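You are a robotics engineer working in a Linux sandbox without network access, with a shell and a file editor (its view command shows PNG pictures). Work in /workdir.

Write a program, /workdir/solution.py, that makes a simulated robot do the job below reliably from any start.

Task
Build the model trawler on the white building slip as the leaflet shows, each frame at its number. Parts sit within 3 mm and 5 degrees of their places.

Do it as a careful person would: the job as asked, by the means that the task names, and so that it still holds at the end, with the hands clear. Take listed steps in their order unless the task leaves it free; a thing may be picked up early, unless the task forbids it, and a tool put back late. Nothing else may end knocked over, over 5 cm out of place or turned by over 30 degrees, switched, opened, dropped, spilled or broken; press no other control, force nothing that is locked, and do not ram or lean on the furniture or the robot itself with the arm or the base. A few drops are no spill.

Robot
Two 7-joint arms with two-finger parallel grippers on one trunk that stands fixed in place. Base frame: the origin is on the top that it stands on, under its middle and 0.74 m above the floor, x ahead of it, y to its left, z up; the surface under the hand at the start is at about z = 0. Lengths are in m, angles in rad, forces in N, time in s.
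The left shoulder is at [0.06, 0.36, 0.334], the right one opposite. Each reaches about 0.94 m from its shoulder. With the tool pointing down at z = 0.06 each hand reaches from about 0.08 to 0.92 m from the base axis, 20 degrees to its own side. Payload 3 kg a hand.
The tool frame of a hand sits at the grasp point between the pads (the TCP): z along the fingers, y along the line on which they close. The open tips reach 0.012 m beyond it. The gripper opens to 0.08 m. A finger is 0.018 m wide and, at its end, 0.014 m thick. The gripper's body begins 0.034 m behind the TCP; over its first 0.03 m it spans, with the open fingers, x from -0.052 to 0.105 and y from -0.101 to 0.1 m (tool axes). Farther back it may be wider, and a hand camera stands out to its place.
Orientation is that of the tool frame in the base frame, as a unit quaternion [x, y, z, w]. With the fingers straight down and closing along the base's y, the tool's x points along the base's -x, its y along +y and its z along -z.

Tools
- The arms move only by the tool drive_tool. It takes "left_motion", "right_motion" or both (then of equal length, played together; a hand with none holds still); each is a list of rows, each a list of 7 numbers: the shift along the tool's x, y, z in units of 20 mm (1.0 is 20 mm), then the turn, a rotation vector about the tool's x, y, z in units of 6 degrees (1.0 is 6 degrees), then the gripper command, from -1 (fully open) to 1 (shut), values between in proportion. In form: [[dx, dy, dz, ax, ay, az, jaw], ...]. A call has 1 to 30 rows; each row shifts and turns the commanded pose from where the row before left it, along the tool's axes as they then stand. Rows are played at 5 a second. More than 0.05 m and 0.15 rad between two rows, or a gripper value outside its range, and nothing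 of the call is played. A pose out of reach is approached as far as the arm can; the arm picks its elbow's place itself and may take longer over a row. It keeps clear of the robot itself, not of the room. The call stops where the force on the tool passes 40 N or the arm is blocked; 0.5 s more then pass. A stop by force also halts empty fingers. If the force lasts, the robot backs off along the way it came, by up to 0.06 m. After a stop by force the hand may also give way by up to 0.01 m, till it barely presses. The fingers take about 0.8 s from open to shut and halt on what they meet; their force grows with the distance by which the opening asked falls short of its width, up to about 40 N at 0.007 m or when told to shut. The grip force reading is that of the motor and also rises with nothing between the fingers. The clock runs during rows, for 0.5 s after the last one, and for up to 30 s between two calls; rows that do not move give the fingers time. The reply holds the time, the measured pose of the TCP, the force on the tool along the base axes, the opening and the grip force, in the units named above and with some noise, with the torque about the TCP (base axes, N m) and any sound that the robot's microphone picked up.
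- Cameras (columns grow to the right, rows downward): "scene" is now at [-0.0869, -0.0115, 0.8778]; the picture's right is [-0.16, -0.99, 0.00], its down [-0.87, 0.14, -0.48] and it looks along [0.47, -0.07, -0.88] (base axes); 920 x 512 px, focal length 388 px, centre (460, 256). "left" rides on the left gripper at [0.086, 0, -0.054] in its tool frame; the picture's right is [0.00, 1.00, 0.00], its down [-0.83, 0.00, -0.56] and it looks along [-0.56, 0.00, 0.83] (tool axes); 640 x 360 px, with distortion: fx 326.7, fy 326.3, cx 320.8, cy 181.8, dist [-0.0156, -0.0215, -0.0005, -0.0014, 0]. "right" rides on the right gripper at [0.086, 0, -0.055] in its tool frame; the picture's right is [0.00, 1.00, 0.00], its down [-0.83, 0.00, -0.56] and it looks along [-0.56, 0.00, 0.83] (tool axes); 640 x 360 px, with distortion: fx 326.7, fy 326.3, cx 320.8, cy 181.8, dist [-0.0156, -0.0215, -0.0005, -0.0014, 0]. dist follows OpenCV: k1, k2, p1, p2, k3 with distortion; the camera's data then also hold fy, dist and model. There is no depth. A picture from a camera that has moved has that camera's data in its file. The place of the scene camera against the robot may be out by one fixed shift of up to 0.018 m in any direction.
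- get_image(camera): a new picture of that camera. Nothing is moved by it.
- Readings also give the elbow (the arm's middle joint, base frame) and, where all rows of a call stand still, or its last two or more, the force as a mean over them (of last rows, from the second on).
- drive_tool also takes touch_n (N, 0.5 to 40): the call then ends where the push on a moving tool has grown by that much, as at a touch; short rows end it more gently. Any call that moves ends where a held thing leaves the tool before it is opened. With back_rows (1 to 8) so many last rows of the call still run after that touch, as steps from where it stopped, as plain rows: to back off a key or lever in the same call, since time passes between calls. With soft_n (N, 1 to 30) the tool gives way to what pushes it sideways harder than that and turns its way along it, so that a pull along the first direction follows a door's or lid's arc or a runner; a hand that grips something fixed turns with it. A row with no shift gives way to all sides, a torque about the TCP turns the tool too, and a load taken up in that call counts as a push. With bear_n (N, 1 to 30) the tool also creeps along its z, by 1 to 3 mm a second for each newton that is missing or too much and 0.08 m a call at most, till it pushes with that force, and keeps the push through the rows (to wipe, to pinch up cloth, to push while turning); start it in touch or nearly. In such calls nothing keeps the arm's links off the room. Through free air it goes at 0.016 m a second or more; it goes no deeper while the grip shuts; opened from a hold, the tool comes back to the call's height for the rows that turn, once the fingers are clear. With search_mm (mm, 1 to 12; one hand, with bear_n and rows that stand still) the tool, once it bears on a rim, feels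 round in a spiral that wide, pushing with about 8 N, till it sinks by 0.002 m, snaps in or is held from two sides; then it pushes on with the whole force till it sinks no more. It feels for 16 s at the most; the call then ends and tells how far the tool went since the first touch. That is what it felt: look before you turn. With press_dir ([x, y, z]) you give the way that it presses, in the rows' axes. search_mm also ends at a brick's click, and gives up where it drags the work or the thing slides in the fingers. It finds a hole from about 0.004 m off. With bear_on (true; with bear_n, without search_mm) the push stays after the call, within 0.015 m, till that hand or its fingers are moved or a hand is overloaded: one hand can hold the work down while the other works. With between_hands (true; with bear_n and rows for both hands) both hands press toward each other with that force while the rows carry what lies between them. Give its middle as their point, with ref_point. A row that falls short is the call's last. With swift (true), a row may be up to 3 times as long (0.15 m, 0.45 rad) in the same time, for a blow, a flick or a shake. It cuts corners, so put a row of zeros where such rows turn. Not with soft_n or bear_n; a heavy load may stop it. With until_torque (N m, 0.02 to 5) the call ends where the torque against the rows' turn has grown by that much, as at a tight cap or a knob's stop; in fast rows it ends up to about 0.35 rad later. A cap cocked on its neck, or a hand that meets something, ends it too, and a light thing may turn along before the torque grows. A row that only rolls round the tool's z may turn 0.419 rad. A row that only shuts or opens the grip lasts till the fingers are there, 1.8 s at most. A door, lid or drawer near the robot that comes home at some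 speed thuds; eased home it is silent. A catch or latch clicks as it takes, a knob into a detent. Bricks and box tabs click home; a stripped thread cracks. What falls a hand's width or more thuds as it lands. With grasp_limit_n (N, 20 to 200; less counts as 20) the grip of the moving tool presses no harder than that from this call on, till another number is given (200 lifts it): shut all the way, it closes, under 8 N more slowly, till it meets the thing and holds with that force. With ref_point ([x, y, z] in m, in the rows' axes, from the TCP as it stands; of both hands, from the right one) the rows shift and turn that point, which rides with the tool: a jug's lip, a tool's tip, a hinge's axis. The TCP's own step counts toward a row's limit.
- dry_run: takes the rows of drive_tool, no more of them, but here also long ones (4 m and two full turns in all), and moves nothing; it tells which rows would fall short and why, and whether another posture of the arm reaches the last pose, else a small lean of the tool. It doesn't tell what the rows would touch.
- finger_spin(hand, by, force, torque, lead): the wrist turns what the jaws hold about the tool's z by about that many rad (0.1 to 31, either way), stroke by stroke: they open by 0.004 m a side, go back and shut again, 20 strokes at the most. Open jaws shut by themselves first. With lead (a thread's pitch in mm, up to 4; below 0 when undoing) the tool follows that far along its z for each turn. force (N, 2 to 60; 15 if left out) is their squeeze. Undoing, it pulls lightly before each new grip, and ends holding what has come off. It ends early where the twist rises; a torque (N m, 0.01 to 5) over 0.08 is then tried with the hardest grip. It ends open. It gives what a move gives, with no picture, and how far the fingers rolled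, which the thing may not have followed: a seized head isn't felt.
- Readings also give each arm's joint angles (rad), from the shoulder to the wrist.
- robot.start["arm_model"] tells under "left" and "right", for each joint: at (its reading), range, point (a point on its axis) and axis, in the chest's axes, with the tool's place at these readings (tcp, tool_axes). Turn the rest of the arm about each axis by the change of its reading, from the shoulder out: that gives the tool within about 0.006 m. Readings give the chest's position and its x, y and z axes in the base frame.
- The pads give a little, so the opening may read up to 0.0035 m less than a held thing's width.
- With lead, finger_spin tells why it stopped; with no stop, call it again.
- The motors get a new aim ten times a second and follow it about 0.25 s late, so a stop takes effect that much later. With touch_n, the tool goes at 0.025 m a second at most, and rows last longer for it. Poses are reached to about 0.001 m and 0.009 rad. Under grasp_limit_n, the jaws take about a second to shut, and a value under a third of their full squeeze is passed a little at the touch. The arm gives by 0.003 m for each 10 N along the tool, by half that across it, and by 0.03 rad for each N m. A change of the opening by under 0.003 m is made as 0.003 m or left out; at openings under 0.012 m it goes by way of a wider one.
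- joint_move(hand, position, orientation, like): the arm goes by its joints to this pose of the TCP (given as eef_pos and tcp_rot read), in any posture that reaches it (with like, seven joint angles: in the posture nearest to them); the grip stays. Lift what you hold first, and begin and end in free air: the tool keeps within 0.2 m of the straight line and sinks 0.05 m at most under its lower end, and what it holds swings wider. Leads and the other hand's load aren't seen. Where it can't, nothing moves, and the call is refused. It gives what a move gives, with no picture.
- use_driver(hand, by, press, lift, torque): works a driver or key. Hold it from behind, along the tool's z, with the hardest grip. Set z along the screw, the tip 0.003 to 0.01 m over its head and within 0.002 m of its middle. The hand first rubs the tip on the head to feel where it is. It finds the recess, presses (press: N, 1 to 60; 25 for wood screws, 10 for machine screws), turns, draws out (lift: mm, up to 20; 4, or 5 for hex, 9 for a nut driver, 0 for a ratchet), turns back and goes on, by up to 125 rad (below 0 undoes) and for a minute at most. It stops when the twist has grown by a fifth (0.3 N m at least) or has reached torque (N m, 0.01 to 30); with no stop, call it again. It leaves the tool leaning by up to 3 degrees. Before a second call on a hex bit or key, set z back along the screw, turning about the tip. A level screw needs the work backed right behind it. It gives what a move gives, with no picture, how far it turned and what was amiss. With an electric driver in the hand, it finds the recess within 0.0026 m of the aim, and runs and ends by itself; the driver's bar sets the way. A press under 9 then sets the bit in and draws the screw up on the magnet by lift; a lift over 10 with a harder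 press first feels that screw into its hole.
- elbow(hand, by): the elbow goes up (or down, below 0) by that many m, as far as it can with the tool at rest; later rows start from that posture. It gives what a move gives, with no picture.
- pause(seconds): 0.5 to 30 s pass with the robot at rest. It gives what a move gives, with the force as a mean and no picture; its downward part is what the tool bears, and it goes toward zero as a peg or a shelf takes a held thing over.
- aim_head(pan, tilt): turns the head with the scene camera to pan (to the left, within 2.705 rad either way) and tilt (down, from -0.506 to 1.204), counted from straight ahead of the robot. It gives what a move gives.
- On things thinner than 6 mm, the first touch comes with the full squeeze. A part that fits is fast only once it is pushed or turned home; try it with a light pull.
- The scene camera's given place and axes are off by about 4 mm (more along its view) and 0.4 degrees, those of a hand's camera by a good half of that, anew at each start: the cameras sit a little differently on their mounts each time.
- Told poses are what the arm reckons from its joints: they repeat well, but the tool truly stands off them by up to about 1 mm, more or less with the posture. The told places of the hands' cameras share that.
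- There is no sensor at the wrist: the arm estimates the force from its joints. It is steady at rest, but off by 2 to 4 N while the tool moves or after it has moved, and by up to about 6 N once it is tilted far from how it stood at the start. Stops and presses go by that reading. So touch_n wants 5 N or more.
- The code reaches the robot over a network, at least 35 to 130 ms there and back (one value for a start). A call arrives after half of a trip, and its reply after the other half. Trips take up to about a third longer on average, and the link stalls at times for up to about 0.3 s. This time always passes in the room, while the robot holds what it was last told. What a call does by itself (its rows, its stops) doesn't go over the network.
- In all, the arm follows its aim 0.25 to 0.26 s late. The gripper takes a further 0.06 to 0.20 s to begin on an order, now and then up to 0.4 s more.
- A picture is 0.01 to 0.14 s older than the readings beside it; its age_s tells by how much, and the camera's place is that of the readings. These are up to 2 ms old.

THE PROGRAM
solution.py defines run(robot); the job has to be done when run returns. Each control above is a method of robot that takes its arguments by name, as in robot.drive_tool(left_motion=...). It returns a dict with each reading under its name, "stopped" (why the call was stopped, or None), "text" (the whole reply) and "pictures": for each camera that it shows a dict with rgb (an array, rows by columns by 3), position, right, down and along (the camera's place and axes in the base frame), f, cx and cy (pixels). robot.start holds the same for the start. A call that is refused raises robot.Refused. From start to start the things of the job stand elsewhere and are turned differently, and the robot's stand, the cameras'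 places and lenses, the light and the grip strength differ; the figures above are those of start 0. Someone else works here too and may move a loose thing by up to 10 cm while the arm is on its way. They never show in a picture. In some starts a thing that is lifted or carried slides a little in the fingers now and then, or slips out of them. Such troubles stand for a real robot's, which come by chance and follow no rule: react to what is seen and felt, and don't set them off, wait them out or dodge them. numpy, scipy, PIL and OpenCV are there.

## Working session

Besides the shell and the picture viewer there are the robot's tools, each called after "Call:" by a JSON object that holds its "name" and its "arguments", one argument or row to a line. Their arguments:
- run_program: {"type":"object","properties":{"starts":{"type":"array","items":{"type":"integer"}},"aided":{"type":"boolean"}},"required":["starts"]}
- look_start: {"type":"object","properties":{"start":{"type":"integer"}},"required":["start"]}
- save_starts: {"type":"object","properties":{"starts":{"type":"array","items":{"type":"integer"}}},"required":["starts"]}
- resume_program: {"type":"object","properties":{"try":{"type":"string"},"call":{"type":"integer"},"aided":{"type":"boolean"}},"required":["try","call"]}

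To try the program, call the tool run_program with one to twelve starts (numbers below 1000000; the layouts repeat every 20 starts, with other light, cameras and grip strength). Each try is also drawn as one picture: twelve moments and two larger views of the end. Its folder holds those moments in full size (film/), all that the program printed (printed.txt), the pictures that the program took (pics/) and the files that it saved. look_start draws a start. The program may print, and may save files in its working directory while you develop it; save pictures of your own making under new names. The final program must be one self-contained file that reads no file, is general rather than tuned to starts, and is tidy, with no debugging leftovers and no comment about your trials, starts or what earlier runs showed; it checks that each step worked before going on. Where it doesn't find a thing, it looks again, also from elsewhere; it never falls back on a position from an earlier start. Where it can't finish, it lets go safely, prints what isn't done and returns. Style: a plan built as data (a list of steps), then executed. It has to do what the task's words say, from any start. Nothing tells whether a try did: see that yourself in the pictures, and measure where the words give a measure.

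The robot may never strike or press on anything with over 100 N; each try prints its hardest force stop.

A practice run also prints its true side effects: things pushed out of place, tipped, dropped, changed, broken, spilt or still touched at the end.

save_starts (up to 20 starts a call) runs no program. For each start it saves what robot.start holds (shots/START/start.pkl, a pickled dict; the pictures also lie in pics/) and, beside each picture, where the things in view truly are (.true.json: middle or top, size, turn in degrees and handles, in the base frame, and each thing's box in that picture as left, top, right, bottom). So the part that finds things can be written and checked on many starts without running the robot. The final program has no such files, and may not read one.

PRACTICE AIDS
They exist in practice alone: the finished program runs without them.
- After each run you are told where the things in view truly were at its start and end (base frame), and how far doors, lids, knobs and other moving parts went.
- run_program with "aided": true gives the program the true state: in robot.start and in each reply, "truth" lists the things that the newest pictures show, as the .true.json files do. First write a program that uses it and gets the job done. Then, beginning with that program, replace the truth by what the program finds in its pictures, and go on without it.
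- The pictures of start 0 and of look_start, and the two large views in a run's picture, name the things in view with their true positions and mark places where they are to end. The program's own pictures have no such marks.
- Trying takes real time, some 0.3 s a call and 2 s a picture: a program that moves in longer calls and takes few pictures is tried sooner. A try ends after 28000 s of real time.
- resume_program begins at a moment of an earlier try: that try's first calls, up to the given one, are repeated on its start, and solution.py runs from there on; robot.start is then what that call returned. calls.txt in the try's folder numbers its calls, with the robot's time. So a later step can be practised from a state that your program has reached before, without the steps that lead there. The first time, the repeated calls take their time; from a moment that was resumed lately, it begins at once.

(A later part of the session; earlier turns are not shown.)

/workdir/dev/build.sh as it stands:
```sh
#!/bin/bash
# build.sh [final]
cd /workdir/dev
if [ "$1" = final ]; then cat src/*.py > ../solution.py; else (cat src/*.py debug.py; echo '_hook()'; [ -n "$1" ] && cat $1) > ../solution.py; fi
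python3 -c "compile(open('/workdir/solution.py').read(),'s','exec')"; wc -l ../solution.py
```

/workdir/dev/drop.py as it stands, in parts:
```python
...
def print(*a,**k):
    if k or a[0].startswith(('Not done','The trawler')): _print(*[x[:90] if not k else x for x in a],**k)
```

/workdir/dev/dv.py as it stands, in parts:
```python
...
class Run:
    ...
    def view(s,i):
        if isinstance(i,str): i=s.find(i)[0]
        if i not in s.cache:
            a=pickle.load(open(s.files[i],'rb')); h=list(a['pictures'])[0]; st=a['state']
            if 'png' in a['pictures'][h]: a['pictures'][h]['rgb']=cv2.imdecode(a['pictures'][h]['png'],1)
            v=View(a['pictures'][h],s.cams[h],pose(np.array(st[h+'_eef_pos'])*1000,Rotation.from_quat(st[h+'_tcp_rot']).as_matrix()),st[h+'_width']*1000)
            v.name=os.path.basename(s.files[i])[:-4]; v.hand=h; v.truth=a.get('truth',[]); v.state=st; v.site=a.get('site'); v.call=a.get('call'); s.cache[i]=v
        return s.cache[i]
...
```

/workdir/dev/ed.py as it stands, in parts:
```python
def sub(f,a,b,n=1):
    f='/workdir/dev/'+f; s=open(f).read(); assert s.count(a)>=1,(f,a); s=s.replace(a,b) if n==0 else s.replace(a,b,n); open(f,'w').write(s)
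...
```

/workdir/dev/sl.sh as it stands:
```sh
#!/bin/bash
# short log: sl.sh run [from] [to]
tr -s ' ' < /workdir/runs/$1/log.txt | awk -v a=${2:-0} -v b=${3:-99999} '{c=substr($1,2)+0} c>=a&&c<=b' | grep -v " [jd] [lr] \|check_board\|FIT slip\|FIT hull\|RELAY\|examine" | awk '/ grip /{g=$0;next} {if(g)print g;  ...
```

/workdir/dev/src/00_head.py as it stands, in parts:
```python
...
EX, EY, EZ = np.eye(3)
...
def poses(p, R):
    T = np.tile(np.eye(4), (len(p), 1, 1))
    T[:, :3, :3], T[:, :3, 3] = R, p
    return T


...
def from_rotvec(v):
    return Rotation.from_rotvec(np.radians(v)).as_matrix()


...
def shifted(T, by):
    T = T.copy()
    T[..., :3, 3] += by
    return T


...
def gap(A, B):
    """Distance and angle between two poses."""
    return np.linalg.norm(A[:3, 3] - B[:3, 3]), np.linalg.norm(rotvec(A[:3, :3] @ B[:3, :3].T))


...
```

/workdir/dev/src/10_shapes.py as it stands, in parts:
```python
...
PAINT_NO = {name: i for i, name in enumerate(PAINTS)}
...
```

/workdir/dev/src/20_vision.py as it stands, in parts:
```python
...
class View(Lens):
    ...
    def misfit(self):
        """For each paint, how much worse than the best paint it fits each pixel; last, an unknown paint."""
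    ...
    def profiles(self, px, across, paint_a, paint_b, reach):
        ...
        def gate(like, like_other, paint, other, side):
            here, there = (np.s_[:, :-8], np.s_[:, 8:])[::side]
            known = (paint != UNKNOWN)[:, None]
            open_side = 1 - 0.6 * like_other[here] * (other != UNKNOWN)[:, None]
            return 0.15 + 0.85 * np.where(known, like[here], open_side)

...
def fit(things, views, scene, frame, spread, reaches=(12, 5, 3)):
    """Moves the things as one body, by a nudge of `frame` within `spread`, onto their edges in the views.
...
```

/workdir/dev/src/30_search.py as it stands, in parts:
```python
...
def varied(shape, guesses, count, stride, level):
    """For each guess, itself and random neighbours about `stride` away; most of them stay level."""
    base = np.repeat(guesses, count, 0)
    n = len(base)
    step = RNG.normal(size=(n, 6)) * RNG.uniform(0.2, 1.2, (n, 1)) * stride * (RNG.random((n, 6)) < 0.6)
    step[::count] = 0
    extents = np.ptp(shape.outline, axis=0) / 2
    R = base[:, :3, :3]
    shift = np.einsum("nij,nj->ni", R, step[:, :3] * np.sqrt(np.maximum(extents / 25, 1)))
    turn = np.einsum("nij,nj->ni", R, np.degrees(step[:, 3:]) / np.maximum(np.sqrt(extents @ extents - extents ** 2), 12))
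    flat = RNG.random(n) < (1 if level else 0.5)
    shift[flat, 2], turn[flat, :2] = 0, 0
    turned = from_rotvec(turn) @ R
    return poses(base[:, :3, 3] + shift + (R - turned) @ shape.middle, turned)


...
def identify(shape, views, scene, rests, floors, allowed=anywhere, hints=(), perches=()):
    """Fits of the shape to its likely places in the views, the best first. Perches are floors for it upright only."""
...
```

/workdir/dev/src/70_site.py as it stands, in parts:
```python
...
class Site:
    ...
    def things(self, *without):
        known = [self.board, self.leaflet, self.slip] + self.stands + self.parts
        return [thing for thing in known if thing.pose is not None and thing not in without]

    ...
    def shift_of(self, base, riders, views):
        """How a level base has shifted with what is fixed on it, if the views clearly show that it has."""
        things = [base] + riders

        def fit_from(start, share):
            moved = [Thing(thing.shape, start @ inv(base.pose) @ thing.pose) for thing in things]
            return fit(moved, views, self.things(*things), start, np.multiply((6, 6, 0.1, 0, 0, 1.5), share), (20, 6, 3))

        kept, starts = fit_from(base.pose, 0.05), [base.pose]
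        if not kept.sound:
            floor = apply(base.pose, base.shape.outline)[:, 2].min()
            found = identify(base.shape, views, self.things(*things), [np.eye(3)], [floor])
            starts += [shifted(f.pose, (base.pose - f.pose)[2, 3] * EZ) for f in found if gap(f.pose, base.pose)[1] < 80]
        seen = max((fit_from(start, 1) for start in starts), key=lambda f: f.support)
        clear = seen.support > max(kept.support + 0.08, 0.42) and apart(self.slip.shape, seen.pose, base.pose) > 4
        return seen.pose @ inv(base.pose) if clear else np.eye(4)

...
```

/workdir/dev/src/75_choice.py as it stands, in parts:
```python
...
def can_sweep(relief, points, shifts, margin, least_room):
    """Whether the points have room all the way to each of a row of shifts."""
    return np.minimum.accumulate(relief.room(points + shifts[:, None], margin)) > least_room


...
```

Call:
{"name": "resume_program", "arguments": {
  "try": "035_start217",
  "call": 628,
  "aided": true
}}

```text
start 217: the program ran to its end; ended at 1147 s after 96 calls; force stops 0; side effects: none; picture: runs/036_start217/film.png
truly, at the start (base frame, m): plywood keel middle [0.269, 0.083, 0.044], turned -90.0 degrees; hull frame middle [0.357, 0.36, 0.042], turned 0.0 degrees; hull frame middle [0.297, -0.18, 0.038], turned 0.0 degrees; hull frame middle [0.477, 0.36, 0.036], turned 0.0 degrees; hull frame middle [0.417, -0.18, 0.036], turned 0.0 degrees; hull frame middle [0.297, 0.36, 0.036], turned 0.0 degrees; hull frame middle [0.357, -0.18, 0.036], turned 0.0 degrees; hull frame middle [0.417, 0.36, 0.037], turned 0.0 degrees; brown stringer middle [0.217, 0.225, 0.02], turned -90.0 degrees; brown stringer middle [0.217, -0.045, 0.02], turned -90.0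 degrees; aft deck middle [0.475, 0.19, 0.031], turned -90.0 degrees; fore deck middle [0.475, -0.009, 0.02], turned -90.0 degrees; trawler wheelhouse middle [0.441, -0.286, 0.029], turned -166.0 degrees; trawler mast middle [0.487, -0.225, 0.055], turned -90.0 degrees; leaflet middle [0.642, 0.09, 0.133], turned -90.0 degrees; building slip middle [0.357, 0.1, 0.023], turned -90.0 degrees
truly, at the end (base frame, m): plywood keel middle [0.357, 0.082, 0.06], turned -90.0 degrees; hull frame middle [0.357, 0.21, 0.068], turned -90.0 degrees; hull frame middle [0.357, 0.169, 0.064], turned 90.0 degrees; hull frame middle [0.357, 0.129, 0.062], turned -90.0 degrees; hull frame middle [0.357, 0.09, 0.062], turned 90.0 degrees; hull frame middle [0.357, 0.05, 0.062], turned 90.0 degrees; hull frame middle [0.357, 0.009, 0.062], turned 90.0 degrees; hull frame middle [0.357, -0.03, 0.063], turned -90.0 degrees; aft deck middle [0.357, 0.166, 0.107], turned -90.0 degrees; fore deck middle [0.357, 0.005, 0.096], turned -90.0 degrees; trawler wheelhouse middle [0.357, 0.148, 0.123], turned -90.0 degrees; trawler mast middle [0.357, -0.014, 0.134], turned 100.0 degrees
inspect the boat: the mast does not sit in its place
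inspect the boat: the mast has to be laid down and taken anew
[]
```

```bash
cd /workdir/dev; ./sl.sh 036_start217 0 999 170 | head -60
```

```text
#134 t0 === STEP inspect_boat
#136 t994 SNAP 0 right view_upright 
#138 t997 SNAP 1 right view_upright 
#140 t1000 SNAP 2 right view_upright 
#140 t1000 FIT aft deck s0.80 m0.86 n870 d [0.31 0.06 -0.07 -0. -0.01 -0.06] [356.8 99. 25.7] yaw -90.2 tilt 0.6
#140 t1000 FIT wheelhouse s0.68 m0.72 n497 d [-0.14 -1.77 0.27 0.25 0.51 0.31] [357.8 148.1 122.8] yaw 0.3 tilt 0.6
#140 t1000 IS_SEATED True
#140 t1000 FIT fore deck s0.77 m0.92 n867 d [0.24 -0.11 -0.12 0. 0.03 -0.06] [356.6 99.2 25.7] yaw -90.2 tilt 0.6
#140 t1000 FIT mast s0.66 m0.90 n248 d [2.49 -0.87 -0.9 2.14 5.31 -0.04] [359.7 -15.3 134.2] yaw 0.1 tilt 5.7
#140 t1000 IS_SEATED False
#142 t1004 SNAP 3 right confirm 
#144 t1007 SNAP 4 right confirm 
#144 t1007 FIT fore deck s0.68 m0.93 n661 d [0.16 -0.31 -0.06 0. 0.01 -0.] [357.1 99.4 25.6] yaw -90.3 tilt 0.2
#144 t1007 FIT mast s0.74 m0.95 n224 d [3.07 -0.67 -1.05 2.19 5.76 0.01] [359.8 -14.8 134.1] yaw 0.1 tilt 6.2
#144 t1007 IS_SEATED False
#144 t1007 !!TROUBLE the mast does not sit in its place
#144 t1007 === STEP inspect_boat
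#144 t1007 === STEP mast
#152 t1018 IDENT mast 1.5s s0.65 m0.93 n216 [361.7 -15.5 150.2] yaw 124.9 tilt 6.2 | s0.63 m0.93 n233 [361.8 -15.6 150.7] yaw 6.8 tilt 6.0 | s0.63 m0.94 n211 [361.7 -15.5
#152 t1018 PLAN mast [361.7 -15.5 150.2] yaw 124.9 tilt 6.2 right at [0. 0. 8.] x [0.5 0.87 0.] z [0. 0. -1.] w 9 cost 1.20 open 35.0
#154 t1024 grip (np.float64(35.0),) 35.3 0.0 F [-1.2 -1.6 1.2]
#155 t1024 SNAP 9 right reach_for TRUE mast d[0.1 -0.1 0.2] yaw -37.0 tilt 5 
#155 t1024 FIT mast s0.69 m0.95 n128 d [-0.2 0.27 0. 0.03 -0.01 0.08] [359.7 -14.6 133.8] yaw 0.1 tilt 0.0
#156 t1027 dT r [362.4 -15.5 158.2] err [-0.3 0. -1.1] [-0.1 0.2 -0.2] F [0.2 -1.3 1.4] w35.3 
#166 t1039 grip (0,) 7.8 35.7 F [-0.9 -2. 0.8]
#167 t1041 PLAN_PUT 49.0
#169 t1044 SNAP 10 right seat TRUE mast d[0.2 1.1 -0.1] yaw 47.0 tilt 1 
#169 t1044 LOAD 1 s0.51 m0.91 n95 merit 0.48 off 1.6 d [0.25 0.98 0.31] [0.02 -0.65 0.]
#169 t1044 LOAD 1 s0.58 m0.91 n95 merit 0.55 off 4.3 d [0.13 1.42 -1.59] [0.11 -3.15 0.01]
#169 t1044 SITS_AS_GRIPPED False
#169 t1044 >> inspect_load
#172 t1049 grip (80.0,) 79.8 0.1 F [-0.7 0.9 1.3]
#173 t1049 SNAP 11 left inspect_load TRUE mast d[0.2 1.1 -0.1] yaw 47.0 tilt 1 
#174 t1049 SNAP 12 right inspect_load TRUE mast d[0.2 1.1 -0.1] yaw 47.0 tilt 1 
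#174 t1049 LOAD 2 s0.49 m0.89 n127 merit 0.47 off 1.3 d [0.28 0.79 0.5] [-0.03 -0.51 0.16]
#174 t1049 LOAD 2 s0.55 m0.89 n120 merit 0.52 off 3.1 d [0.08 0.6 2.8] [0.49 -0.67 0.19]
#174 t1049 MEASURE_LOAD True
#174 t1049 FIT fore deck s0.79 m0.87 n580 d [0.52 0.17 -0.01 -0.01 0. -0.12] [357.5 99.1 25.7] yaw -90.2 tilt 0.4
#174 t1049 PLAN_PUT None
#174 t1049 >> hand_over
#174 t1049 !!TROUBLE the mast has to be laid down and taken anew
#174 t1049 === STEP inspect_boat
#174 t1049 === STEP mast
#174 t1049 >> set_down
#178 t1065 dT r [477.3 -90.1 71.1] err [0. 0.4 7.5] [0.1 0.1 0.] F [-0.4 -0.3 1.9] w7.8 ight hand): the force on the tool changed by as mu
#182 t1071 grip (80.0,) 80.1 0.0 F [0.6 -1.4 -0.9]
#189 t1080 IDENT mast 1.1s s0.53 m0.85 n276 [476.7 -89.4 72.1] yaw -97.4 tilt 0.1 | s0.52 m0.84 n273 [476.7 -89.4 72.2] yaw 83.3 tilt 0.1 | s0.49 m0.83 n279 [476.7 -89.4 
#189 t1080 PLAN mast [476.7 -89.4 72.1] yaw -97.4 tilt 0.1 right at [0. 0. 8.] x [-0. -1. -0.] z [0. 0. -1.] w 9 cost 1.20 open 35.0
#191 t1088 grip (np.float64(35.0),) 35.3 0.0 F [0.3 -2.1 0.1]
#192 t1088 SNAP 17 right reach_for TRUE mast d[0.3 0.6 -0.6] yaw 2.0 tilt 0 
#192 t1088 FIT mast s0.55 m0.87 n149 d [-0.43 -0.22 -0.04 -0.07 -0.08 -0.03] [476.2 -89.8 55.5] yaw -0.0 tilt 0.1
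#193 t1091 dT r [476.2 -89.6 80.] err [0. 0. 0.1] [-0.1 -0.1 0.2] F [0.5 -1.8 1.5] w35.3 
#203 t1102 grip (0,) 7.6 30.7 F [0.5 -1.8 1.4]
#204 t1104 PLAN_PUT 49.0
#206 t1107 SNAP 18 right seat TRUE mast d[-0.2 0.3 -0.3] yaw 99.0 tilt 0 
#206 t1107 LOAD 1 s0.52 m0.91 n91 merit 0.50 off 0.4 d [0. 0.31 0.14] [0.04 -0.11 -0.]
#206 t1107 LOAD 1 s0.59 m0.92 n97 merit 0.56 off 3.3 d [-0.01 0.95 -1.82] [0.08 -2.26 0.]
#206 t1107 SITS_AS_GRIPPED False
#206 t1107 >> inspect_load
#209 t1112 SNAP 19 left inspect_load TRUE mast d[0.8 0.3 -0.3] yaw 99.0 tilt 0 
```

```bash
cd /workdir/dev; awk 'length>120{print FILENAME":"FNR": "$0}' src/*.py; python3 -m pyflakes --version; ./build.sh final; python3 - <<'E'
import ast,re,collections
s=open('/workdir/solution.py').read(); t=ast.parse(s)
names=collections.Counter(re.findall(r'[A-Za-z_]\w*',re.sub(r'""".*?"""','',s,flags=re.S)))
defs=set()
for n in ast.walk(t):
    if isinstance(n,(ast.FunctionDef,ast.ClassDef)): defs.add(n.name)
    elif isinstance(n,ast.Name) and isinstance(n.ctx,ast.Store): defs.add(n.id)
    elif isinstance(n,ast.Attribute) and isinstance(n.ctx,ast.Store): defs.add(n.attr)
    elif isinstance(n,ast.alias): defs.add(n.asname or n.name)
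    elif isinstance(n,ast.arg): defs.add(n.arg)
print([d for d in defs if names[d]<2])
for f in ast.walk(t):
    if isinstance(f,ast.FunctionDef):
        used={n.id for n in ast.walk(f) if isinstance(n,ast.Name) and isinstance(n.ctx,ast.Load)}
        st={n.id for n in ast.walk(f) if isinstance(n,ast.Name) and isinstance(n.ctx,ast.Store)}|{a.arg for a in f.args.args}
        u=st-used-{'_','self'}
        if u: print(f.name,u)
E
```

```text
src/10_shapes.py:138:         """Sample points of the painted surface with normals, paints and weights; small faces and rare paints count more."""
src/30_search.py:32:         table_or_robot = np.minimum(view.misfit[PAINT_NO["white" if scene else "mat"]], view.misfit[PAINT_NO["black"]] + 1)
src/30_search.py:105:     turn = np.einsum("nij,nj->ni", R, np.degrees(step[:, 3:]) / np.maximum(np.sqrt(extents @ extents - extents ** 2), 12))
src/70_site.py:251:             return fit(moved, views, self.things(*things), start, np.multiply((6, 6, 0.1, 0, 0, 1.5), share), (20, 6, 3))
src/70_site.py:257:             starts += [shifted(f.pose, (base.pose - f.pose)[2, 3] * EZ) for f in found if gap(f.pose, base.pose)[1] < 80]
src/75_choice.py:141:         yield shifts, (costs[0] - gaussian_filter1d(costs, 1.5)) * (lengths > 3) * can_sweep(relief, loose, shifts, -1, -2.5)
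2355 ../solution.py
[]
profiles {'there'}
gate {'there'}
python3.13: No module named pyflakes
```

```bash
cd /workdir/dev; python3 - <<'E'
exec(open('/workdir/dev/ed.py').read())
sub('src/10_shapes.py','"""Sample points of the painted surface with normals, paints and weights; small faces and rare paints count more."""','"""Points on the painted surface with normals, paints and weights; small faces and rare paints count more."""')
sub('src/30_search.py','''        table_or_robot = np.minimum(view.misfit[PAINT_NO["white" if scene else "mat"]], view.misfit[PAINT_NO["black"]] + 1)
''','''        ground = view.misfit[PAINT_NO["white" if scene else "mat"]]
        table_or_robot = np.minimum(ground, view.misfit[PAINT_NO["black"]] + 1)
''')
sub('src/30_search.py','''    turn = np.einsum("nij,nj->ni", R, np.degrees(step[:, 3:]) / np.maximum(np.sqrt(extents @ extents - extents ** 2), 12))
''','''    levers = np.maximum(np.sqrt(extents @ extents - extents ** 2), 12)
    turn = np.einsum("nij,nj->ni", R, np.degrees(step[:, 3:]) / levers)
''')
sub('src/30_search.py','''    turned = from_rotvec(turn) @ R
    return poses(base[:, :3, 3] + shift + (R - turned) @ shape.middle, turned)''','''    axes = from_rotvec(turn) @ R
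    return poses(base[:, :3, 3] + shift + (R - axes) @ shape.middle, axes)''')
sub('src/70_site.py','''        things = [base] + riders

''','''        things = [base] + riders
        scene = self.things(*things)

''')
sub('src/70_site.py','fit(moved, views, self.things(*things), start,','fit(moved, views, scene, start,')
sub('src/70_site.py','''            found = identify(base.shape, views, self.things(*things), [np.eye(3)], [floor])
            starts += [shifted(f.pose, (base.pose - f.pose)[2, 3] * EZ) for f in found if gap(f.pose, base.pose)[1] < 80]
''','''            found = [f.pose for f in identify(base.shape, views, scene, [np.eye(3)], [floor])]
            starts += [shifted(T, (base.pose - T)[2, 3] * EZ) for T in found if gap(T, base.pose)[1] < 80]
''')
sub('src/75_choice.py','''        yield shifts, (costs[0] - gaussian_filter1d(costs, 1.5)) * (lengths > 3) * can_sweep(relief, loose, shifts, -1, -2.5)
''','''        possible = (lengths > 3) & can_sweep(relief, loose, shifts, -1, -2.5)
        yield shifts, (costs[0] - gaussian_filter1d(costs, 1.5)) * possible
''')
sub('src/20_vision.py','''            here, there = (np.s_[:, :-8], np.s_[:, 8:])[::side]
''','''            here = np.s_[:, :-8] if side > 0 else np.s_[:, 8:]
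''')
E
./build.sh; export OMP_NUM_THREADS=1 OPENBLAS_NUM_THREADS=1; timeout 500 python3 fake.py 8 | tail -5; cat lg.py; ./build.sh
```

```text
2437 ../solution.py
The trawler is built.
87.0792829990387 454.5147517395239
"""compact digest of a run's log: lg.py run [step-substring]"""
import sys,re,glob
sq=lambda s:re.sub(r'\s+',' ',s).replace('[ ','[').replace(' ]',']')
def r1(s): return '['+' '.join(f'{float(x):.1f}' for x in s.split())+']'
def digest(run):
    L=open(f'{run}/log.txt').read().split('\n'); why=''; out=[]; fits=[]; n=0
    for l in L:
        l=sq(l); m=re.match(r'#(\d+) t(\d+) (.*)',l)
        if not m: continue
        c,t,x=m.groups()
        if x.startswith('=== STEP'): out.append(f'\n#{c} {x[9:].replace("seat the ","")}:')
        elif x.startswith('SNAP'): why=x.split()[3]; n=x.split()[1]; fits=[]; loads=[]
        elif x.startswith('PLAN '): out.append(re.search(r'(left|right)',x).group(1)[0].upper())
        elif x.startswith('FIT'):
            m=re.match(r'FIT (.*) s(\S+) m(\S+) n(\d+) d \[(.*?)\]',x); fits.append((float(m.group(2)),float(m.group(3)),r1(m.group(5))))
            if why=='pick_up' and (fits[-1][0]<0.55 or fits[-1][1]<0.55) or m.group(1)=='hull' and (fits[-1][0]<0.48 or fits[-1][1]<0.45): out.append(f'{m.group(1)[:4]}?{n}{fits[-1][:2]}')
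        elif x.startswith('LOAD'):
            m=re.match(r'LOAD \d s(\S+) m(\S+) n\d+ merit (\S+) off (\S+) d \[(.*?)\] \[(.*?)\]',x); loads.append((float(m.group(3)),m.group(4),r1(m.group(5)),m.group(6).split()[1]))
        elif x.startswith('SITS') or x.startswith('MEASURE_LOAD'):
            if 'False' in x or x[0]=='M': out.append(f"{'SUSP' if x[0]=='S' else 'MEAS'+x[13]}{n}({loads[0][0]:.2f}"+''.join(f'>{b[0]:.2f} {b[2]} {b[3]}deg' for b in loads[1:])+')')
        elif re.match('d[TS] ',x) and (x[1]=='S' or re.search(r'w[\d.]+ \S',x)):
            m=re.search(r'err \[(.*?)\]',x)
            if x[1]=='S': out.append('S')
            elif out[-1]!='S': out.append('T%.0f'%(float(m.group(1).split()[2])-1.5))
            else: out[-1]='S.'
        elif x.startswith('!!'): out.append(f'!!#{c}/{n}'+x[9:])
        elif x.startswith('>>') and 'let_go' not in x: out.append(x.replace(' ',''))
        elif x.startswith('IS_SEATED') and ('False' in x or fits[-1][0]<0.48): out.append(f"{'UNSEATED' if 'False' in x else 'seated?'}{n}{fits[-1]}")
        elif x.endswith('False') or x.endswith('None'): out.append(x.split()[0]+'=no')
    return ' '.join(out)+f' t={t}'
if __name__=='__main__':
    for run in sorted(glob.glob(f'/workdir/runs/{sys.argv[1]}'+('*' if '_' not in sys.argv[1] else ''))):
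        rows=digest(run).split('\n')
        if len(sys.argv)<3: rows=[r for r in rows if not re.fullmatch(r'(#\d+ [^:]*:( [LR]( T-?\d+)?( S\.?)?)? ?)?',r)]
        print('==',run.split('/')[-1]); print('\n'.join(rows))
2437 ../solution.py
```

Call:
{"name": "run_program", "arguments": {
  "starts": [208,213,217,300,301,302,303,304,306,309,318,319],
  "aided": true
}}

```text
start 208: the program ran to its end; ended at 654 s after 388 calls; force stops 0; side effects: none; picture: runs/037_start208/film.png
truly, at the start (base frame, m): plywood keel middle [0.269, -0.018, 0.044], turned -90.0 degrees; hull frame middle [0.357, 0.26, 0.042], turned 0.0 degrees; hull frame middle [0.297, -0.28, 0.038], turned 0.0 degrees; hull frame middle [0.477, 0.26, 0.036], turned 0.0 degrees; hull frame middle [0.417, -0.28, 0.036], turned 0.0 degrees; hull frame middle [0.297, 0.26, 0.036], turned 0.0 degrees; hull frame middle [0.357, -0.28, 0.036], turned 0.0 degrees; hull frame middle [0.417, 0.26, 0.037], turned 0.0 degrees; brown stringer middle [0.217, 0.125, 0.02], turned -90.0 degrees; brown stringer middle [0.217, -0.145, 0.02], turned -90.0 degrees; aft deck middle [0.475, 0.09, 0.031], turned -90.0 degrees; fore deck middle [0.475, -0.109, 0.02], turned -90.0 degrees; trawler wheelhouse middle [0.461, -0.262, 0.029], turned -112.0 degrees; trawler mast middle [0.487, -0.325, 0.055], turned -90.0 degrees; leaflet middle [0.642, -0.01, 0.133], turned -90.0 degrees; building slip middle [0.357, 0.0, 0.023], turned -90.0 degrees
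truly, at the end (base frame, m): plywood keel middle [0.358, -0.017, 0.06], turned -90.0 degrees; hull frame middle [0.357, 0.111, 0.068], turned 90.0 degrees; hull frame middle [0.357, 0.071, 0.064], turned -90.0 degrees; hull frame middle [0.357, 0.031, 0.062], turned 90.0 degrees; hull frame middle [0.357, -0.009, 0.062], turned -90.0 degrees; hull frame middle [0.358, -0.05, 0.062], turned 90.0 degrees; hull frame middle [0.358, -0.089, 0.062], turned 90.0 degrees; hull frame middle [0.358, -0.13, 0.063], turned 90.0 degrees; brown stringer middle [0.378, 0.01, 0.081], turned -90.0 degrees; aft deck middle [0.358, 0.068, 0.107], turned -90.0 degrees; fore deck middle [0.358, -0.094, 0.096], turned -90.0 degrees; trawler wheelhouse middle [0.357, 0.05, 0.123], turned -90.0 degrees; trawler mast middle [0.358, -0.112, 0.134], turned -141.0 degrees
The trawler is built.

start 213: the program ran to its end; ended at 773 s after 464 calls; force stops 0; side effects: none; picture: runs/037_start213/film.png
truly, at the start (base frame, m): plywood keel middle [0.269, -0.117, 0.044], turned -90.0 degrees; hull frame middle [0.357, 0.16, 0.042], turned 0.0 degrees; hull frame middle [0.297, -0.38, 0.038], turned 0.0 degrees; hull frame middle [0.477, 0.16, 0.036], turned 0.0 degrees; hull frame middle [0.417, -0.38, 0.036], turned 0.0 degrees; hull frame middle [0.297, 0.16, 0.036], turned 0.0 degrees; hull frame middle [0.357, -0.38, 0.036], turned 0.0 degrees; hull frame middle [0.417, 0.16, 0.037], turned 0.0 degrees; brown stringer middle [0.217, 0.025, 0.02], turned -90.0 degrees; brown stringer middle [0.217, -0.245, 0.02], turned -90.0 degrees; aft deck middle [0.475, -0.01, 0.031], turned -90.0 degrees; fore deck middle [0.475, -0.209, 0.02], turned -90.0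 degrees; trawler wheelhouse middle [0.477, -0.505, 0.025], turned 148.0 degrees; trawler mast middle [0.487, -0.425, 0.055], turned -90.0 degrees; leaflet middle [0.644, -0.068, 0.133], turned -89.0 degrees; building slip middle [0.357, -0.1, 0.023], turned -90.0 degrees
truly, at the end (base frame, m): plywood keel middle [0.357, -0.118, 0.06], turned -90.0 degrees; hull frame middle [0.356, -0.07, 0.062], turned -89.0 degrees; hull frame middle [0.356, -0.11, 0.062], turned -89.0 degrees; hull frame middle [0.356, -0.15, 0.062], turned -90.0 degrees; hull frame middle [0.356, -0.19, 0.062], turned 90.0 degrees; aft deck middle [0.356, -0.033, 0.107], turned -90.0 degrees; fore deck middle [0.356, -0.195, 0.096], turned -90.0 degrees; trawler wheelhouse middle [0.356, -0.05, 0.123], turned -90.0 degrees; trawler mast middle [0.356, -0.213, 0.134], turned 11.0 degrees
seat the frame 3: the frame 3 slipped out of the fingers
The trawler is built.

start 217: the program ran to its end; ended at 724 s after 425 calls; force stops 0; side effects: none; picture: runs/037_start217/film.png
truly, at the start (base frame, m): plywood keel middle [0.269, 0.083, 0.044], turned -90.0 degrees; hull frame middle [0.357, 0.36, 0.042], turned 0.0 degrees; hull frame middle [0.297, -0.18, 0.038], turned 0.0 degrees; hull frame middle [0.477, 0.36, 0.036], turned 0.0 degrees; hull frame middle [0.417, -0.18, 0.036], turned 0.0 degrees; hull frame middle [0.297, 0.36, 0.036], turned 0.0 degrees; hull frame middle [0.357, -0.18, 0.036], turned 0.0 degrees; hull frame middle [0.417, 0.36, 0.037], turned 0.0 degrees; brown stringer middle [0.217, 0.225, 0.02], turned -90.0 degrees; brown stringer middle [0.217, -0.045, 0.02], turned -90.0 degrees; aft deck middle [0.475, 0.19, 0.031],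 turned -90.0 degrees; fore deck middle [0.475, -0.009, 0.02], turned -90.0 degrees; trawler wheelhouse middle [0.441, -0.286, 0.029], turned -166.0 degrees; trawler mast middle [0.487, -0.225, 0.055], turned -90.0 degrees; leaflet middle [0.642, 0.09, 0.133], turned -90.0 degrees; building slip middle [0.357, 0.1, 0.023], turned -90.0 degrees
truly, at the end (base frame, m): plywood keel middle [0.357, 0.082, 0.06], turned -90.0 degrees; hull frame middle [0.357, 0.21, 0.068], turned -90.0 degrees; hull frame middle [0.357, 0.17, 0.064], turned 90.0 degrees; hull frame middle [0.356, 0.13, 0.062], turned -90.0 degrees; hull frame middle [0.357, 0.09, 0.062], turned 90.0 degrees; hull frame middle [0.357, 0.05, 0.062], turned 90.0 degrees; hull frame middle [0.357, 0.01, 0.062], turned -89.0 degrees; aft deck middle [0.357, 0.167, 0.107], turned -90.0 degrees; fore deck middle [0.357, 0.006, 0.096], turned -90.0 degrees; trawler wheelhouse middle [0.357, 0.149, 0.123], turned -90.0 degrees; trawler mast middle [0.358, -0.013, 0.134], turned -108.0 degrees
seat the aft deck: the aft deck is not where it was
The trawler is built.

start 300: the program ran to its end; ended at 679 s after 409 calls; force stops 0; side effects: none; picture: runs/037_start300/film.png
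truly, at the start (base frame, m): plywood keel middle [0.269, -0.018, 0.044], turned -90.0 degrees; hull frame middle [0.357, 0.26, 0.042], turned 0.0 degrees; hull frame middle [0.297, -0.28, 0.038], turned 0.0 degrees; hull frame middle [0.477, 0.26, 0.036], turned 0.0 degrees; hull frame middle [0.417, -0.28, 0.036], turned 0.0 degrees; hull frame middle [0.297, 0.26, 0.036], turned 0.0 degrees; hull frame middle [0.357, -0.28, 0.036], turned 0.0 degrees; hull frame middle [0.417, 0.26, 0.037], turned 0.0 degrees; brown stringer middle [0.217, 0.125, 0.02], turned -90.0 degrees; brown stringer middle [0.217, -0.145, 0.02], turned -90.0 degrees; aft deck middle [0.475, 0.09, 0.031], turned -90.0 degrees; fore deck middle [0.475, -0.109, 0.02], turned -90.0 degrees; trawler wheelhouse middle [0.554, -0.275, 0.025], turned 135.0 degrees; trawler mast middle [0.487, -0.325, 0.055], turned -90.0 degrees; leaflet middle [0.644, -0.002, 0.133], turned -89.0 degrees; building slip middle [0.357, 0.0, 0.023], turned -90.0 degrees
truly, at the end (base frame, m): plywood keel middle [0.357, -0.017, 0.06], turned -90.0 degrees; hull frame middle [0.357, 0.11, 0.068], turned 90.0 degrees; hull frame middle [0.357, 0.07, 0.064], turned 90.0 degrees; hull frame middle [0.357, 0.03, 0.062], turned -90.0 degrees; hull frame middle [0.357, -0.01, 0.062], turned 90.0 degrees; hull frame middle [0.357, -0.05, 0.062], turned 90.0 degrees; hull frame middle [0.358, -0.09, 0.062], turned -90.0 degrees; hull frame middle [0.358, -0.13, 0.063], turned -90.0 degrees; aft deck middle [0.358, 0.068, 0.107], turned -90.0 degrees; fore deck middle [0.358, -0.094, 0.096], turned -90.0 degrees; trawler wheelhouse middle [0.358, 0.05, 0.123], turned -90.0 degrees; trawler mast middle [0.358, -0.113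, 0.134], turned -135.0 degrees
The trawler is built.

start 301: the program ran to its end; ended at 994 s after 573 calls; force stops 0; side effects: none; picture: runs/037_start301/film.png
truly, at the start (base frame, m): plywood keel middle [0.269, -0.017, 0.044], turned -90.0 degrees; hull frame middle [0.357, 0.26, 0.042], turned 0.0 degrees; hull frame middle [0.297, -0.28, 0.038], turned 0.0 degrees; hull frame middle [0.477, 0.26, 0.036], turned 0.0 degrees; hull frame middle [0.417, -0.28, 0.036], turned 0.0 degrees; hull frame middle [0.297, 0.26, 0.036], turned 0.0 degrees; hull frame middle [0.357, -0.28, 0.036], turned 0.0 degrees; hull frame middle [0.417, 0.26, 0.037], turned 0.0 degrees; brown stringer middle [0.217, 0.125, 0.02], turned -90.0 degrees; brown stringer middle [0.217, -0.145, 0.02], turned -90.0 degrees; aft deck middle [0.475, 0.09, 0.031], turned -90.0 degrees; fore deck middle [0.475, -0.109, 0.02], turned -90.0 degrees; trawler wheelhouse middle [0.502, -0.277, 0.029], turned -130.0 degrees; trawler mast middle [0.487, -0.325, 0.055], turned -90.0 degrees; leaflet middle [0.642, -0.01, 0.133], turned -90.0 degrees; building slip middle [0.357, 0.0, 0.023], turned -90.0 degrees
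truly, at the end (base frame, m): plywood keel middle [0.357, -0.017, 0.06], turned -90.0 degrees; hull frame middle [0.356, 0.11, 0.068], turned -90.0 degrees; hull frame middle [0.356, 0.071, 0.064], turned -90.0 degrees; hull frame middle [0.357, 0.031, 0.062], turned -90.0 degrees; hull frame middle [0.357, -0.009, 0.062], turned 90.0 degrees; hull frame middle [0.357, -0.05, 0.062], turned 90.0 degrees; hull frame middle [0.357, -0.089, 0.062], turned 90.0 degrees; aft deck middle [0.356, 0.068, 0.107], turned -90.0 degrees; fore deck middle [0.356, -0.094, 0.096], turned -90.0 degrees; trawler wheelhouse middle [0.355, 0.05, 0.123], turned -90.0 degrees; trawler mast middle [0.356, -0.112, 0.134], turned -144.0 degrees
seat the frame 5: the frame 5 slipped out of the fingers
seat the frame 5: the fingers met something on their way to the frame 5
seat the frame 5: the fingers met something on their way to the frame 5
seat the frame 5: the frame 5 has to be laid down and taken anew
seat the port stringer: the port stringer is not where it was
The trawler is built.

start 302: the program ran to its end; ended at 691 s after 424 calls; force stops 0; side effects: none; picture: runs/037_start302/film.png
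truly, at the start (base frame, m): plywood keel middle [0.269, 0.083, 0.044], turned -90.0 degrees; hull frame middle [0.357, 0.36, 0.042], turned 0.0 degrees; hull frame middle [0.297, -0.18, 0.038], turned 0.0 degrees; hull frame middle [0.477, 0.36, 0.036], turned 0.0 degrees; hull frame middle [0.417, -0.18, 0.036], turned 0.0 degrees; hull frame middle [0.297, 0.36, 0.036], turned 0.0 degrees; hull frame middle [0.357, -0.18, 0.036], turned 0.0 degrees; hull frame middle [0.417, 0.36, 0.037], turned 0.0 degrees; brown stringer middle [0.217, 0.225, 0.02], turned -90.0 degrees; brown stringer middle [0.217, -0.045, 0.02], turned -90.0 degrees; aft deck middle [0.475, 0.19, 0.031], turned -90.0 degrees; fore deck middle [0.475, -0.009, 0.02], turned -90.0 degrees; trawler wheelhouse middle [0.519, -0.308, 0.025], turned 71.0 degrees; trawler mast middle [0.487, -0.225, 0.055], turned -90.0 degrees; leaflet middle [0.642, 0.09, 0.133], turned -90.0 degrees; building slip middle [0.357, 0.1, 0.023], turned -90.0 degrees
truly, at the end (base frame, m): plywood keel middle [0.357, 0.083, 0.06], turned -90.0 degrees; hull frame middle [0.357, 0.21, 0.068], turned -90.0 degrees; hull frame middle [0.358, 0.17, 0.064], turned 90.0 degrees; hull frame middle [0.358, 0.13, 0.062], turned -90.0 degrees; hull frame middle [0.358, 0.09, 0.062], turned -90.0 degrees; hull frame middle [0.358, 0.05, 0.062], turned -90.0 degrees; hull frame middle [0.358, 0.01, 0.062], turned -90.0 degrees; hull frame middle [0.358, -0.03, 0.063], turned 90.0 degrees; brown stringer middle [0.379, 0.11, 0.081], turned -90.0 degrees; aft deck middle [0.357, 0.167, 0.107], turned -90.0 degrees; fore deck middle [0.358, 0.005, 0.096], turned -90.0 degrees; trawler wheelhouse middle [0.358, 0.149,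 0.123], turned -90.0 degrees; trawler mast middle [0.358, -0.013, 0.134], turned 54.0 degrees
The trawler is built.

start 303: the program ran to its end; ended at 692 s after 408 calls; force stops 0; side effects: none; picture: runs/037_start303/film.png
truly, at the start (base frame, m): plywood keel middle [0.269, 0.082, 0.044], turned -90.0 degrees; hull frame middle [0.357, 0.36, 0.042], turned 0.0 degrees; hull frame middle [0.297, -0.18, 0.038], turned 0.0 degrees; hull frame middle [0.477, 0.36, 0.036], turned 0.0 degrees; hull frame middle [0.417, -0.18, 0.036], turned 0.0 degrees; hull frame middle [0.297, 0.36, 0.036], turned 0.0 degrees; hull frame middle [0.357, -0.18, 0.036], turned 0.0 degrees; hull frame middle [0.417, 0.36, 0.037], turned 0.0 degrees; brown stringer middle [0.217, 0.225, 0.02], turned -90.0 degrees; aft deck middle [0.475, 0.19, 0.031], turned -90.0 degrees; fore deck middle [0.475, -0.009, 0.02], turned -90.0 degrees; trawler wheelhouse middle [0.401, -0.327, 0.02], turned 95.0 degrees; trawler mast middle [0.487, -0.225, 0.055], turned -90.0 degrees; leaflet middle [0.644, 0.105, 0.133], turned -90.0 degrees; building slip middle [0.357, 0.1, 0.023], turned -90.0 degrees; trawler kit board middle [0.357, 0.09, 0.025], turned -90.0 degrees
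truly, at the end (base frame, m): plywood keel middle [0.356, 0.083, 0.06], turned -90.0 degrees; hull frame middle [0.356, 0.21, 0.068], turned -90.0 degrees; hull frame middle [0.356, 0.17, 0.064], turned 90.0 degrees; hull frame middle [0.356, 0.131, 0.062], turned -90.0 degrees; hull frame middle [0.356, 0.091, 0.062], turned 90.0 degrees; hull frame middle [0.356, 0.051, 0.062], turned 90.0 degrees; hull frame middle [0.356, 0.01, 0.062], turned -90.0 degrees; aft deck middle [0.356, 0.168, 0.107], turned -90.0 degrees; fore deck middle [0.356, 0.006, 0.096], turned -90.0 degrees; trawler wheelhouse middle [0.356, 0.15, 0.123], turned -90.0 degrees; trawler mast middle [0.356, -0.012, 0.134], turned 167.0 degrees
The trawler is built.

start 304: the program ran to its end; ended at 700 s after 394 calls; force stops 0; side effects: none; picture: runs/037_start304/film.png
truly, at the start (base frame, m): plywood keel middle [0.269, 0.083, 0.044], turned -90.0 degrees; hull frame middle [0.357, 0.36, 0.042], turned 0.0 degrees; hull frame middle [0.297, -0.18, 0.038], turned 0.0 degrees; hull frame middle [0.477, 0.36, 0.036], turned 0.0 degrees; hull frame middle [0.417, -0.18, 0.036], turned 0.0 degrees; hull frame middle [0.297, 0.36, 0.036], turned 0.0 degrees; hull frame middle [0.357, -0.18, 0.036], turned 0.0 degrees; hull frame middle [0.417, 0.36, 0.037], turned 0.0 degrees; brown stringer middle [0.217, 0.225, 0.02], turned -90.0 degrees; brown stringer middle [0.217, -0.045, 0.02], turned -90.0 degrees; aft deck middle [0.475, 0.19, 0.031], turned -90.0 degrees; fore deck middle [0.475, -0.009, 0.02], turned -90.0 degrees; trawler wheelhouse middle [0.38, -0.303, 0.026], turned 115.0 degrees; trawler mast middle [0.487, -0.225, 0.055], turned -90.0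 degrees; leaflet middle [0.642, 0.09, 0.133], turned -90.0 degrees; building slip middle [0.357, 0.1, 0.023], turned -90.0 degrees
truly, at the end (base frame, m): plywood keel middle [0.357, 0.083, 0.06], turned -90.0 degrees; hull frame middle [0.357, 0.21, 0.068], turned -90.0 degrees; hull frame middle [0.357, 0.17, 0.064], turned 90.0 degrees; hull frame middle [0.357, 0.131, 0.062], turned -90.0 degrees; hull frame middle [0.357, 0.091, 0.062], turned -90.0 degrees; hull frame middle [0.357, 0.051, 0.062], turned 90.0 degrees; hull frame middle [0.357, 0.011, 0.062], turned 90.0 degrees; hull frame middle [0.357, -0.03, 0.063], turned -90.0 degrees; brown stringer middle [0.379, 0.11, 0.081], turned -90.0 degrees; aft deck middle [0.358, 0.168, 0.107], turned -90.0 degrees; fore deck middle [0.358, 0.006, 0.096], turned -90.0 degrees; trawler wheelhouse middle [0.358, 0.15, 0.123], turned -90.0 degrees; trawler mast middle [0.358, -0.013, 0.134], turned -51.0 degrees
The trawler is built.

start 306: the program ran to its end; ended at 702 s after 402 calls; force stops 0; side effects: none; picture: runs/037_start306/film.png
truly, at the start (base frame, m): plywood keel middle [0.269, 0.082, 0.044], turned -90.0 degrees; hull frame middle [0.357, 0.36, 0.042], turned 0.0 degrees; hull frame middle [0.297, -0.18, 0.038], turned 0.0 degrees; hull frame middle [0.477, 0.36, 0.036], turned 0.0 degrees; hull frame middle [0.417, -0.18, 0.036], turned 0.0 degrees; hull frame middle [0.297, 0.36, 0.036], turned 0.0 degrees; hull frame middle [0.357, -0.18, 0.036], turned 0.0 degrees; hull frame middle [0.417, 0.36, 0.037], turned 0.0 degrees; brown stringer middle [0.217, 0.225, 0.02], turned -90.0 degrees; brown stringer middle [0.217, -0.045, 0.02], turned -90.0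 degrees; aft deck middle [0.475, 0.19, 0.031], turned -90.0 degrees; fore deck middle [0.475, -0.009, 0.02], turned -90.0 degrees; trawler wheelhouse middle [0.466, -0.309, 0.025], turned 140.0 degrees; trawler mast middle [0.487, -0.225, 0.055], turned -90.0 degrees; leaflet middle [0.642, 0.09, 0.133], turned -90.0 degrees; building slip middle [0.357, 0.1, 0.023], turned -90.0 degrees
truly, at the end (base frame, m): plywood keel middle [0.357, 0.082, 0.06], turned -90.0 degrees; hull frame middle [0.357, 0.21, 0.068], turned -90.0 degrees; hull frame middle [0.357, 0.17, 0.064], turned 90.0 degrees; hull frame middle [0.357, 0.13, 0.062], turned -90.0 degrees; hull frame middle [0.357, 0.09, 0.062], turned 90.0 degrees; hull frame middle [0.357, 0.05, 0.062], turned -90.0 degrees; hull frame middle [0.357, 0.01, 0.062], turned 91.0 degrees; hull frame middle [0.357, -0.031, 0.063], turned -90.0 degrees; brown stringer middle [0.378, 0.109, 0.081], turned -90.0 degrees; aft deck middle [0.357, 0.167, 0.107], turned -90.0 degrees; fore deck middle [0.357, 0.006, 0.096], turned -90.0 degrees; trawler wheelhouse middle [0.357, 0.148, 0.123], turned -90.0 degrees; trawler mast middle [0.357, -0.013, 0.134], turned -163.0 degrees
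The trawler is built.

start 309: the program ran to its end; ended at 660 s after 402 calls; force stops 0; side effects: none; picture: runs/037_start309/film.png
truly, at the start (base frame, m): plywood keel middle [0.269, 0.083, 0.044], turned -90.0 degrees; hull frame middle [0.357, 0.36, 0.042], turned 0.0 degrees; hull frame middle [0.297, -0.18, 0.038], turned 0.0 degrees; hull frame middle [0.477, 0.36, 0.036], turned 0.0 degrees; hull frame middle [0.417, -0.18, 0.036], turned 0.0 degrees; hull frame middle [0.297, 0.36, 0.036], turned 0.0 degrees; hull frame middle [0.357, -0.18, 0.036], turned 0.0 degrees; hull frame middle [0.417, 0.36, 0.037], turned 0.0 degrees; brown stringer middle [0.217, 0.225, 0.02], turned -90.0 degrees; brown stringer middle [0.217, -0.045, 0.02], turned -90.0 degrees; aft deck middle [0.475, 0.19, 0.031], turned -90.0 degrees; fore deck middle [0.475, -0.009, 0.02], turned -90.0 degrees; trawler wheelhouse middle [0.366, -0.275, 0.029], turned -169.0 degrees; trawler mast middle [0.487, -0.225, 0.055], turned -90.0 degrees; leaflet middle [0.646, 0.074, 0.133], turned -90.0 degrees; building slip middle [0.357, 0.1, 0.023], turned -90.0 degrees
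truly, at the end (base frame, m): plywood keel middle [0.357, 0.083, 0.06], turned -90.0 degrees; hull frame middle [0.357, 0.21, 0.068], turned -90.0 degrees; hull frame middle [0.357, 0.17, 0.064], turned 90.0 degrees; hull frame middle [0.357, 0.131, 0.062], turned -90.0 degrees; hull frame middle [0.357, 0.09, 0.062], turned 90.0 degrees; hull frame middle [0.357, 0.05, 0.062], turned -90.0 degrees; hull frame middle [0.357, 0.01, 0.062], turned 91.0 degrees; hull frame middle [0.357, -0.03, 0.063], turned -90.0 degrees; brown stringer middle [0.378, 0.11, 0.081], turned -90.0 degrees; brown stringer middle [0.336, 0.11, 0.081], turned -90.0 degrees; aft deck middle [0.357, 0.168, 0.107], turned -90.0 degrees; fore deck middle [0.357, 0.006, 0.096], turned -90.0 degrees; trawler wheelhouse middle [0.358, 0.15, 0.123], turned -90.0 degrees; trawler mast middle [0.357, -0.012, 0.134], turned -12.0 degrees
The trawler is built.

start 318: the program ran to its end; ended at 734 s after 442 calls; force stops 0; side effects: none; picture: runs/037_start318/film.png
truly, at the start (base frame, m): plywood keel middle [0.269, -0.018, 0.044], turned -90.0 degrees; hull frame middle [0.357, 0.26, 0.042], turned 0.0 degrees; hull frame middle [0.297, -0.28, 0.038], turned 0.0 degrees; hull frame middle [0.477, 0.26, 0.036], turned 0.0 degrees; hull frame middle [0.417, -0.28, 0.036], turned 0.0 degrees; hull frame middle [0.297, 0.26, 0.036], turned 0.0 degrees; hull frame middle [0.357, -0.28, 0.036], turned 0.0 degrees; hull frame middle [0.417, 0.26, 0.037], turned 0.0 degrees; brown stringer middle [0.217, 0.125, 0.02], turned -90.0 degrees; brown stringer middle [0.217, -0.145, 0.02], turned -90.0 degrees; aft deck middle [0.475, 0.09, 0.031], turned -90.0 degrees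; fore deck middle [0.475, -0.109, 0.02], turned -90.0 degrees; trawler wheelhouse middle [0.536, -0.257, 0.029], turned 93.0 degrees; trawler mast middle [0.487, -0.325, 0.055], turned -90.0 degrees; leaflet middle [0.642, -0.01, 0.133], turned -90.0 degrees; building slip middle [0.357, 0.0, 0.023], turned -90.0 degrees
truly, at the end (base frame, m): plywood keel middle [0.357, -0.017, 0.06], turned -90.0 degrees; hull frame middle [0.357, 0.11, 0.068], turned -91.0 degrees; hull frame middle [0.357, 0.07, 0.064], turned -91.0 degrees; hull frame middle [0.357, 0.03, 0.062], turned -91.0 degrees; hull frame middle [0.357, -0.01, 0.062], turned 88.0 degrees; hull frame middle [0.357, -0.05, 0.062], turned 89.0 degrees; hull frame middle [0.357, -0.09, 0.062], turned -91.0 degrees; hull frame middle [0.357, -0.13, 0.063], turned -90.0 degrees; aft deck middle [0.357, 0.067, 0.107], turned -90.0 degrees; fore deck middle [0.357, -0.094, 0.096], turned -90.0 degrees; trawler wheelhouse middle [0.357, 0.05, 0.123], turned -90.0 degrees; trawler mast middle [0.357, -0.113, 0.134], turned -137.0 degrees
seat the wheelhouse: the wheelhouse has to be laid down and taken anew
The trawler is built.

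start 319: the program ran to its end; ended at 676 s after 415 calls; force stops 0; side effects: none; picture: runs/037_start319/film.png
truly, at the start (base frame, m): plywood keel middle [0.269, -0.117, 0.044], turned -90.0 degrees; hull frame middle [0.357, 0.16, 0.042], turned 0.0 degrees; hull frame middle [0.297, -0.38, 0.038], turned 0.0 degrees; hull frame middle [0.477, 0.16, 0.036], turned 0.0 degrees; hull frame middle [0.417, -0.38, 0.036], turned 0.0 degrees; hull frame middle [0.297, 0.16, 0.036], turned 0.0 degrees; hull frame middle [0.357, -0.38, 0.036], turned 0.0 degrees; hull frame middle [0.417, 0.16, 0.037], turned 0.0 degrees; brown stringer middle [0.217, 0.025, 0.02], turned -90.0 degrees; brown stringer middle [0.217, -0.245, 0.02], turned -90.0 degrees; aft deck middle [0.475, -0.01, 0.031], turned -90.0 degrees; fore deck middle [0.475, -0.209, 0.02], turned -90.0 degrees; trawler wheelhouse middle [0.405, -0.488, 0.029], turned 103.0 degrees; trawler mast middle [0.487, -0.425, 0.055], turned -90.0 degrees; leaflet middle [0.645, -0.146, 0.133], turned -89.0 degrees; building slip middle [0.357, -0.1, 0.023], turned -90.0 degrees
truly, at the end (base frame, m): plywood keel middle [0.357, -0.117, 0.06], turned -90.0 degrees; hull frame middle [0.357, 0.01, 0.068], turned 90.0 degrees; hull frame middle [0.357, -0.03, 0.064], turned 90.0 degrees; hull frame middle [0.357, -0.07, 0.062], turned -90.0 degrees; hull frame middle [0.357, -0.11, 0.062], turned -90.0 degrees; hull frame middle [0.357, -0.15, 0.062], turned -90.0 degrees; hull frame middle [0.357, -0.19, 0.062], turned 90.0 degrees; hull frame middle [0.357, -0.23, 0.063], turned -90.0 degrees; aft deck middle [0.357, -0.032, 0.107], turned -90.0 degrees; fore deck middle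 [0.357, -0.195, 0.096], turned -90.0 degrees; trawler wheelhouse middle [0.357, -0.05, 0.123], turned -90.0 degrees; trawler mast middle [0.357, -0.213, 0.134], turned -6.0 degrees
The trawler is built.
```

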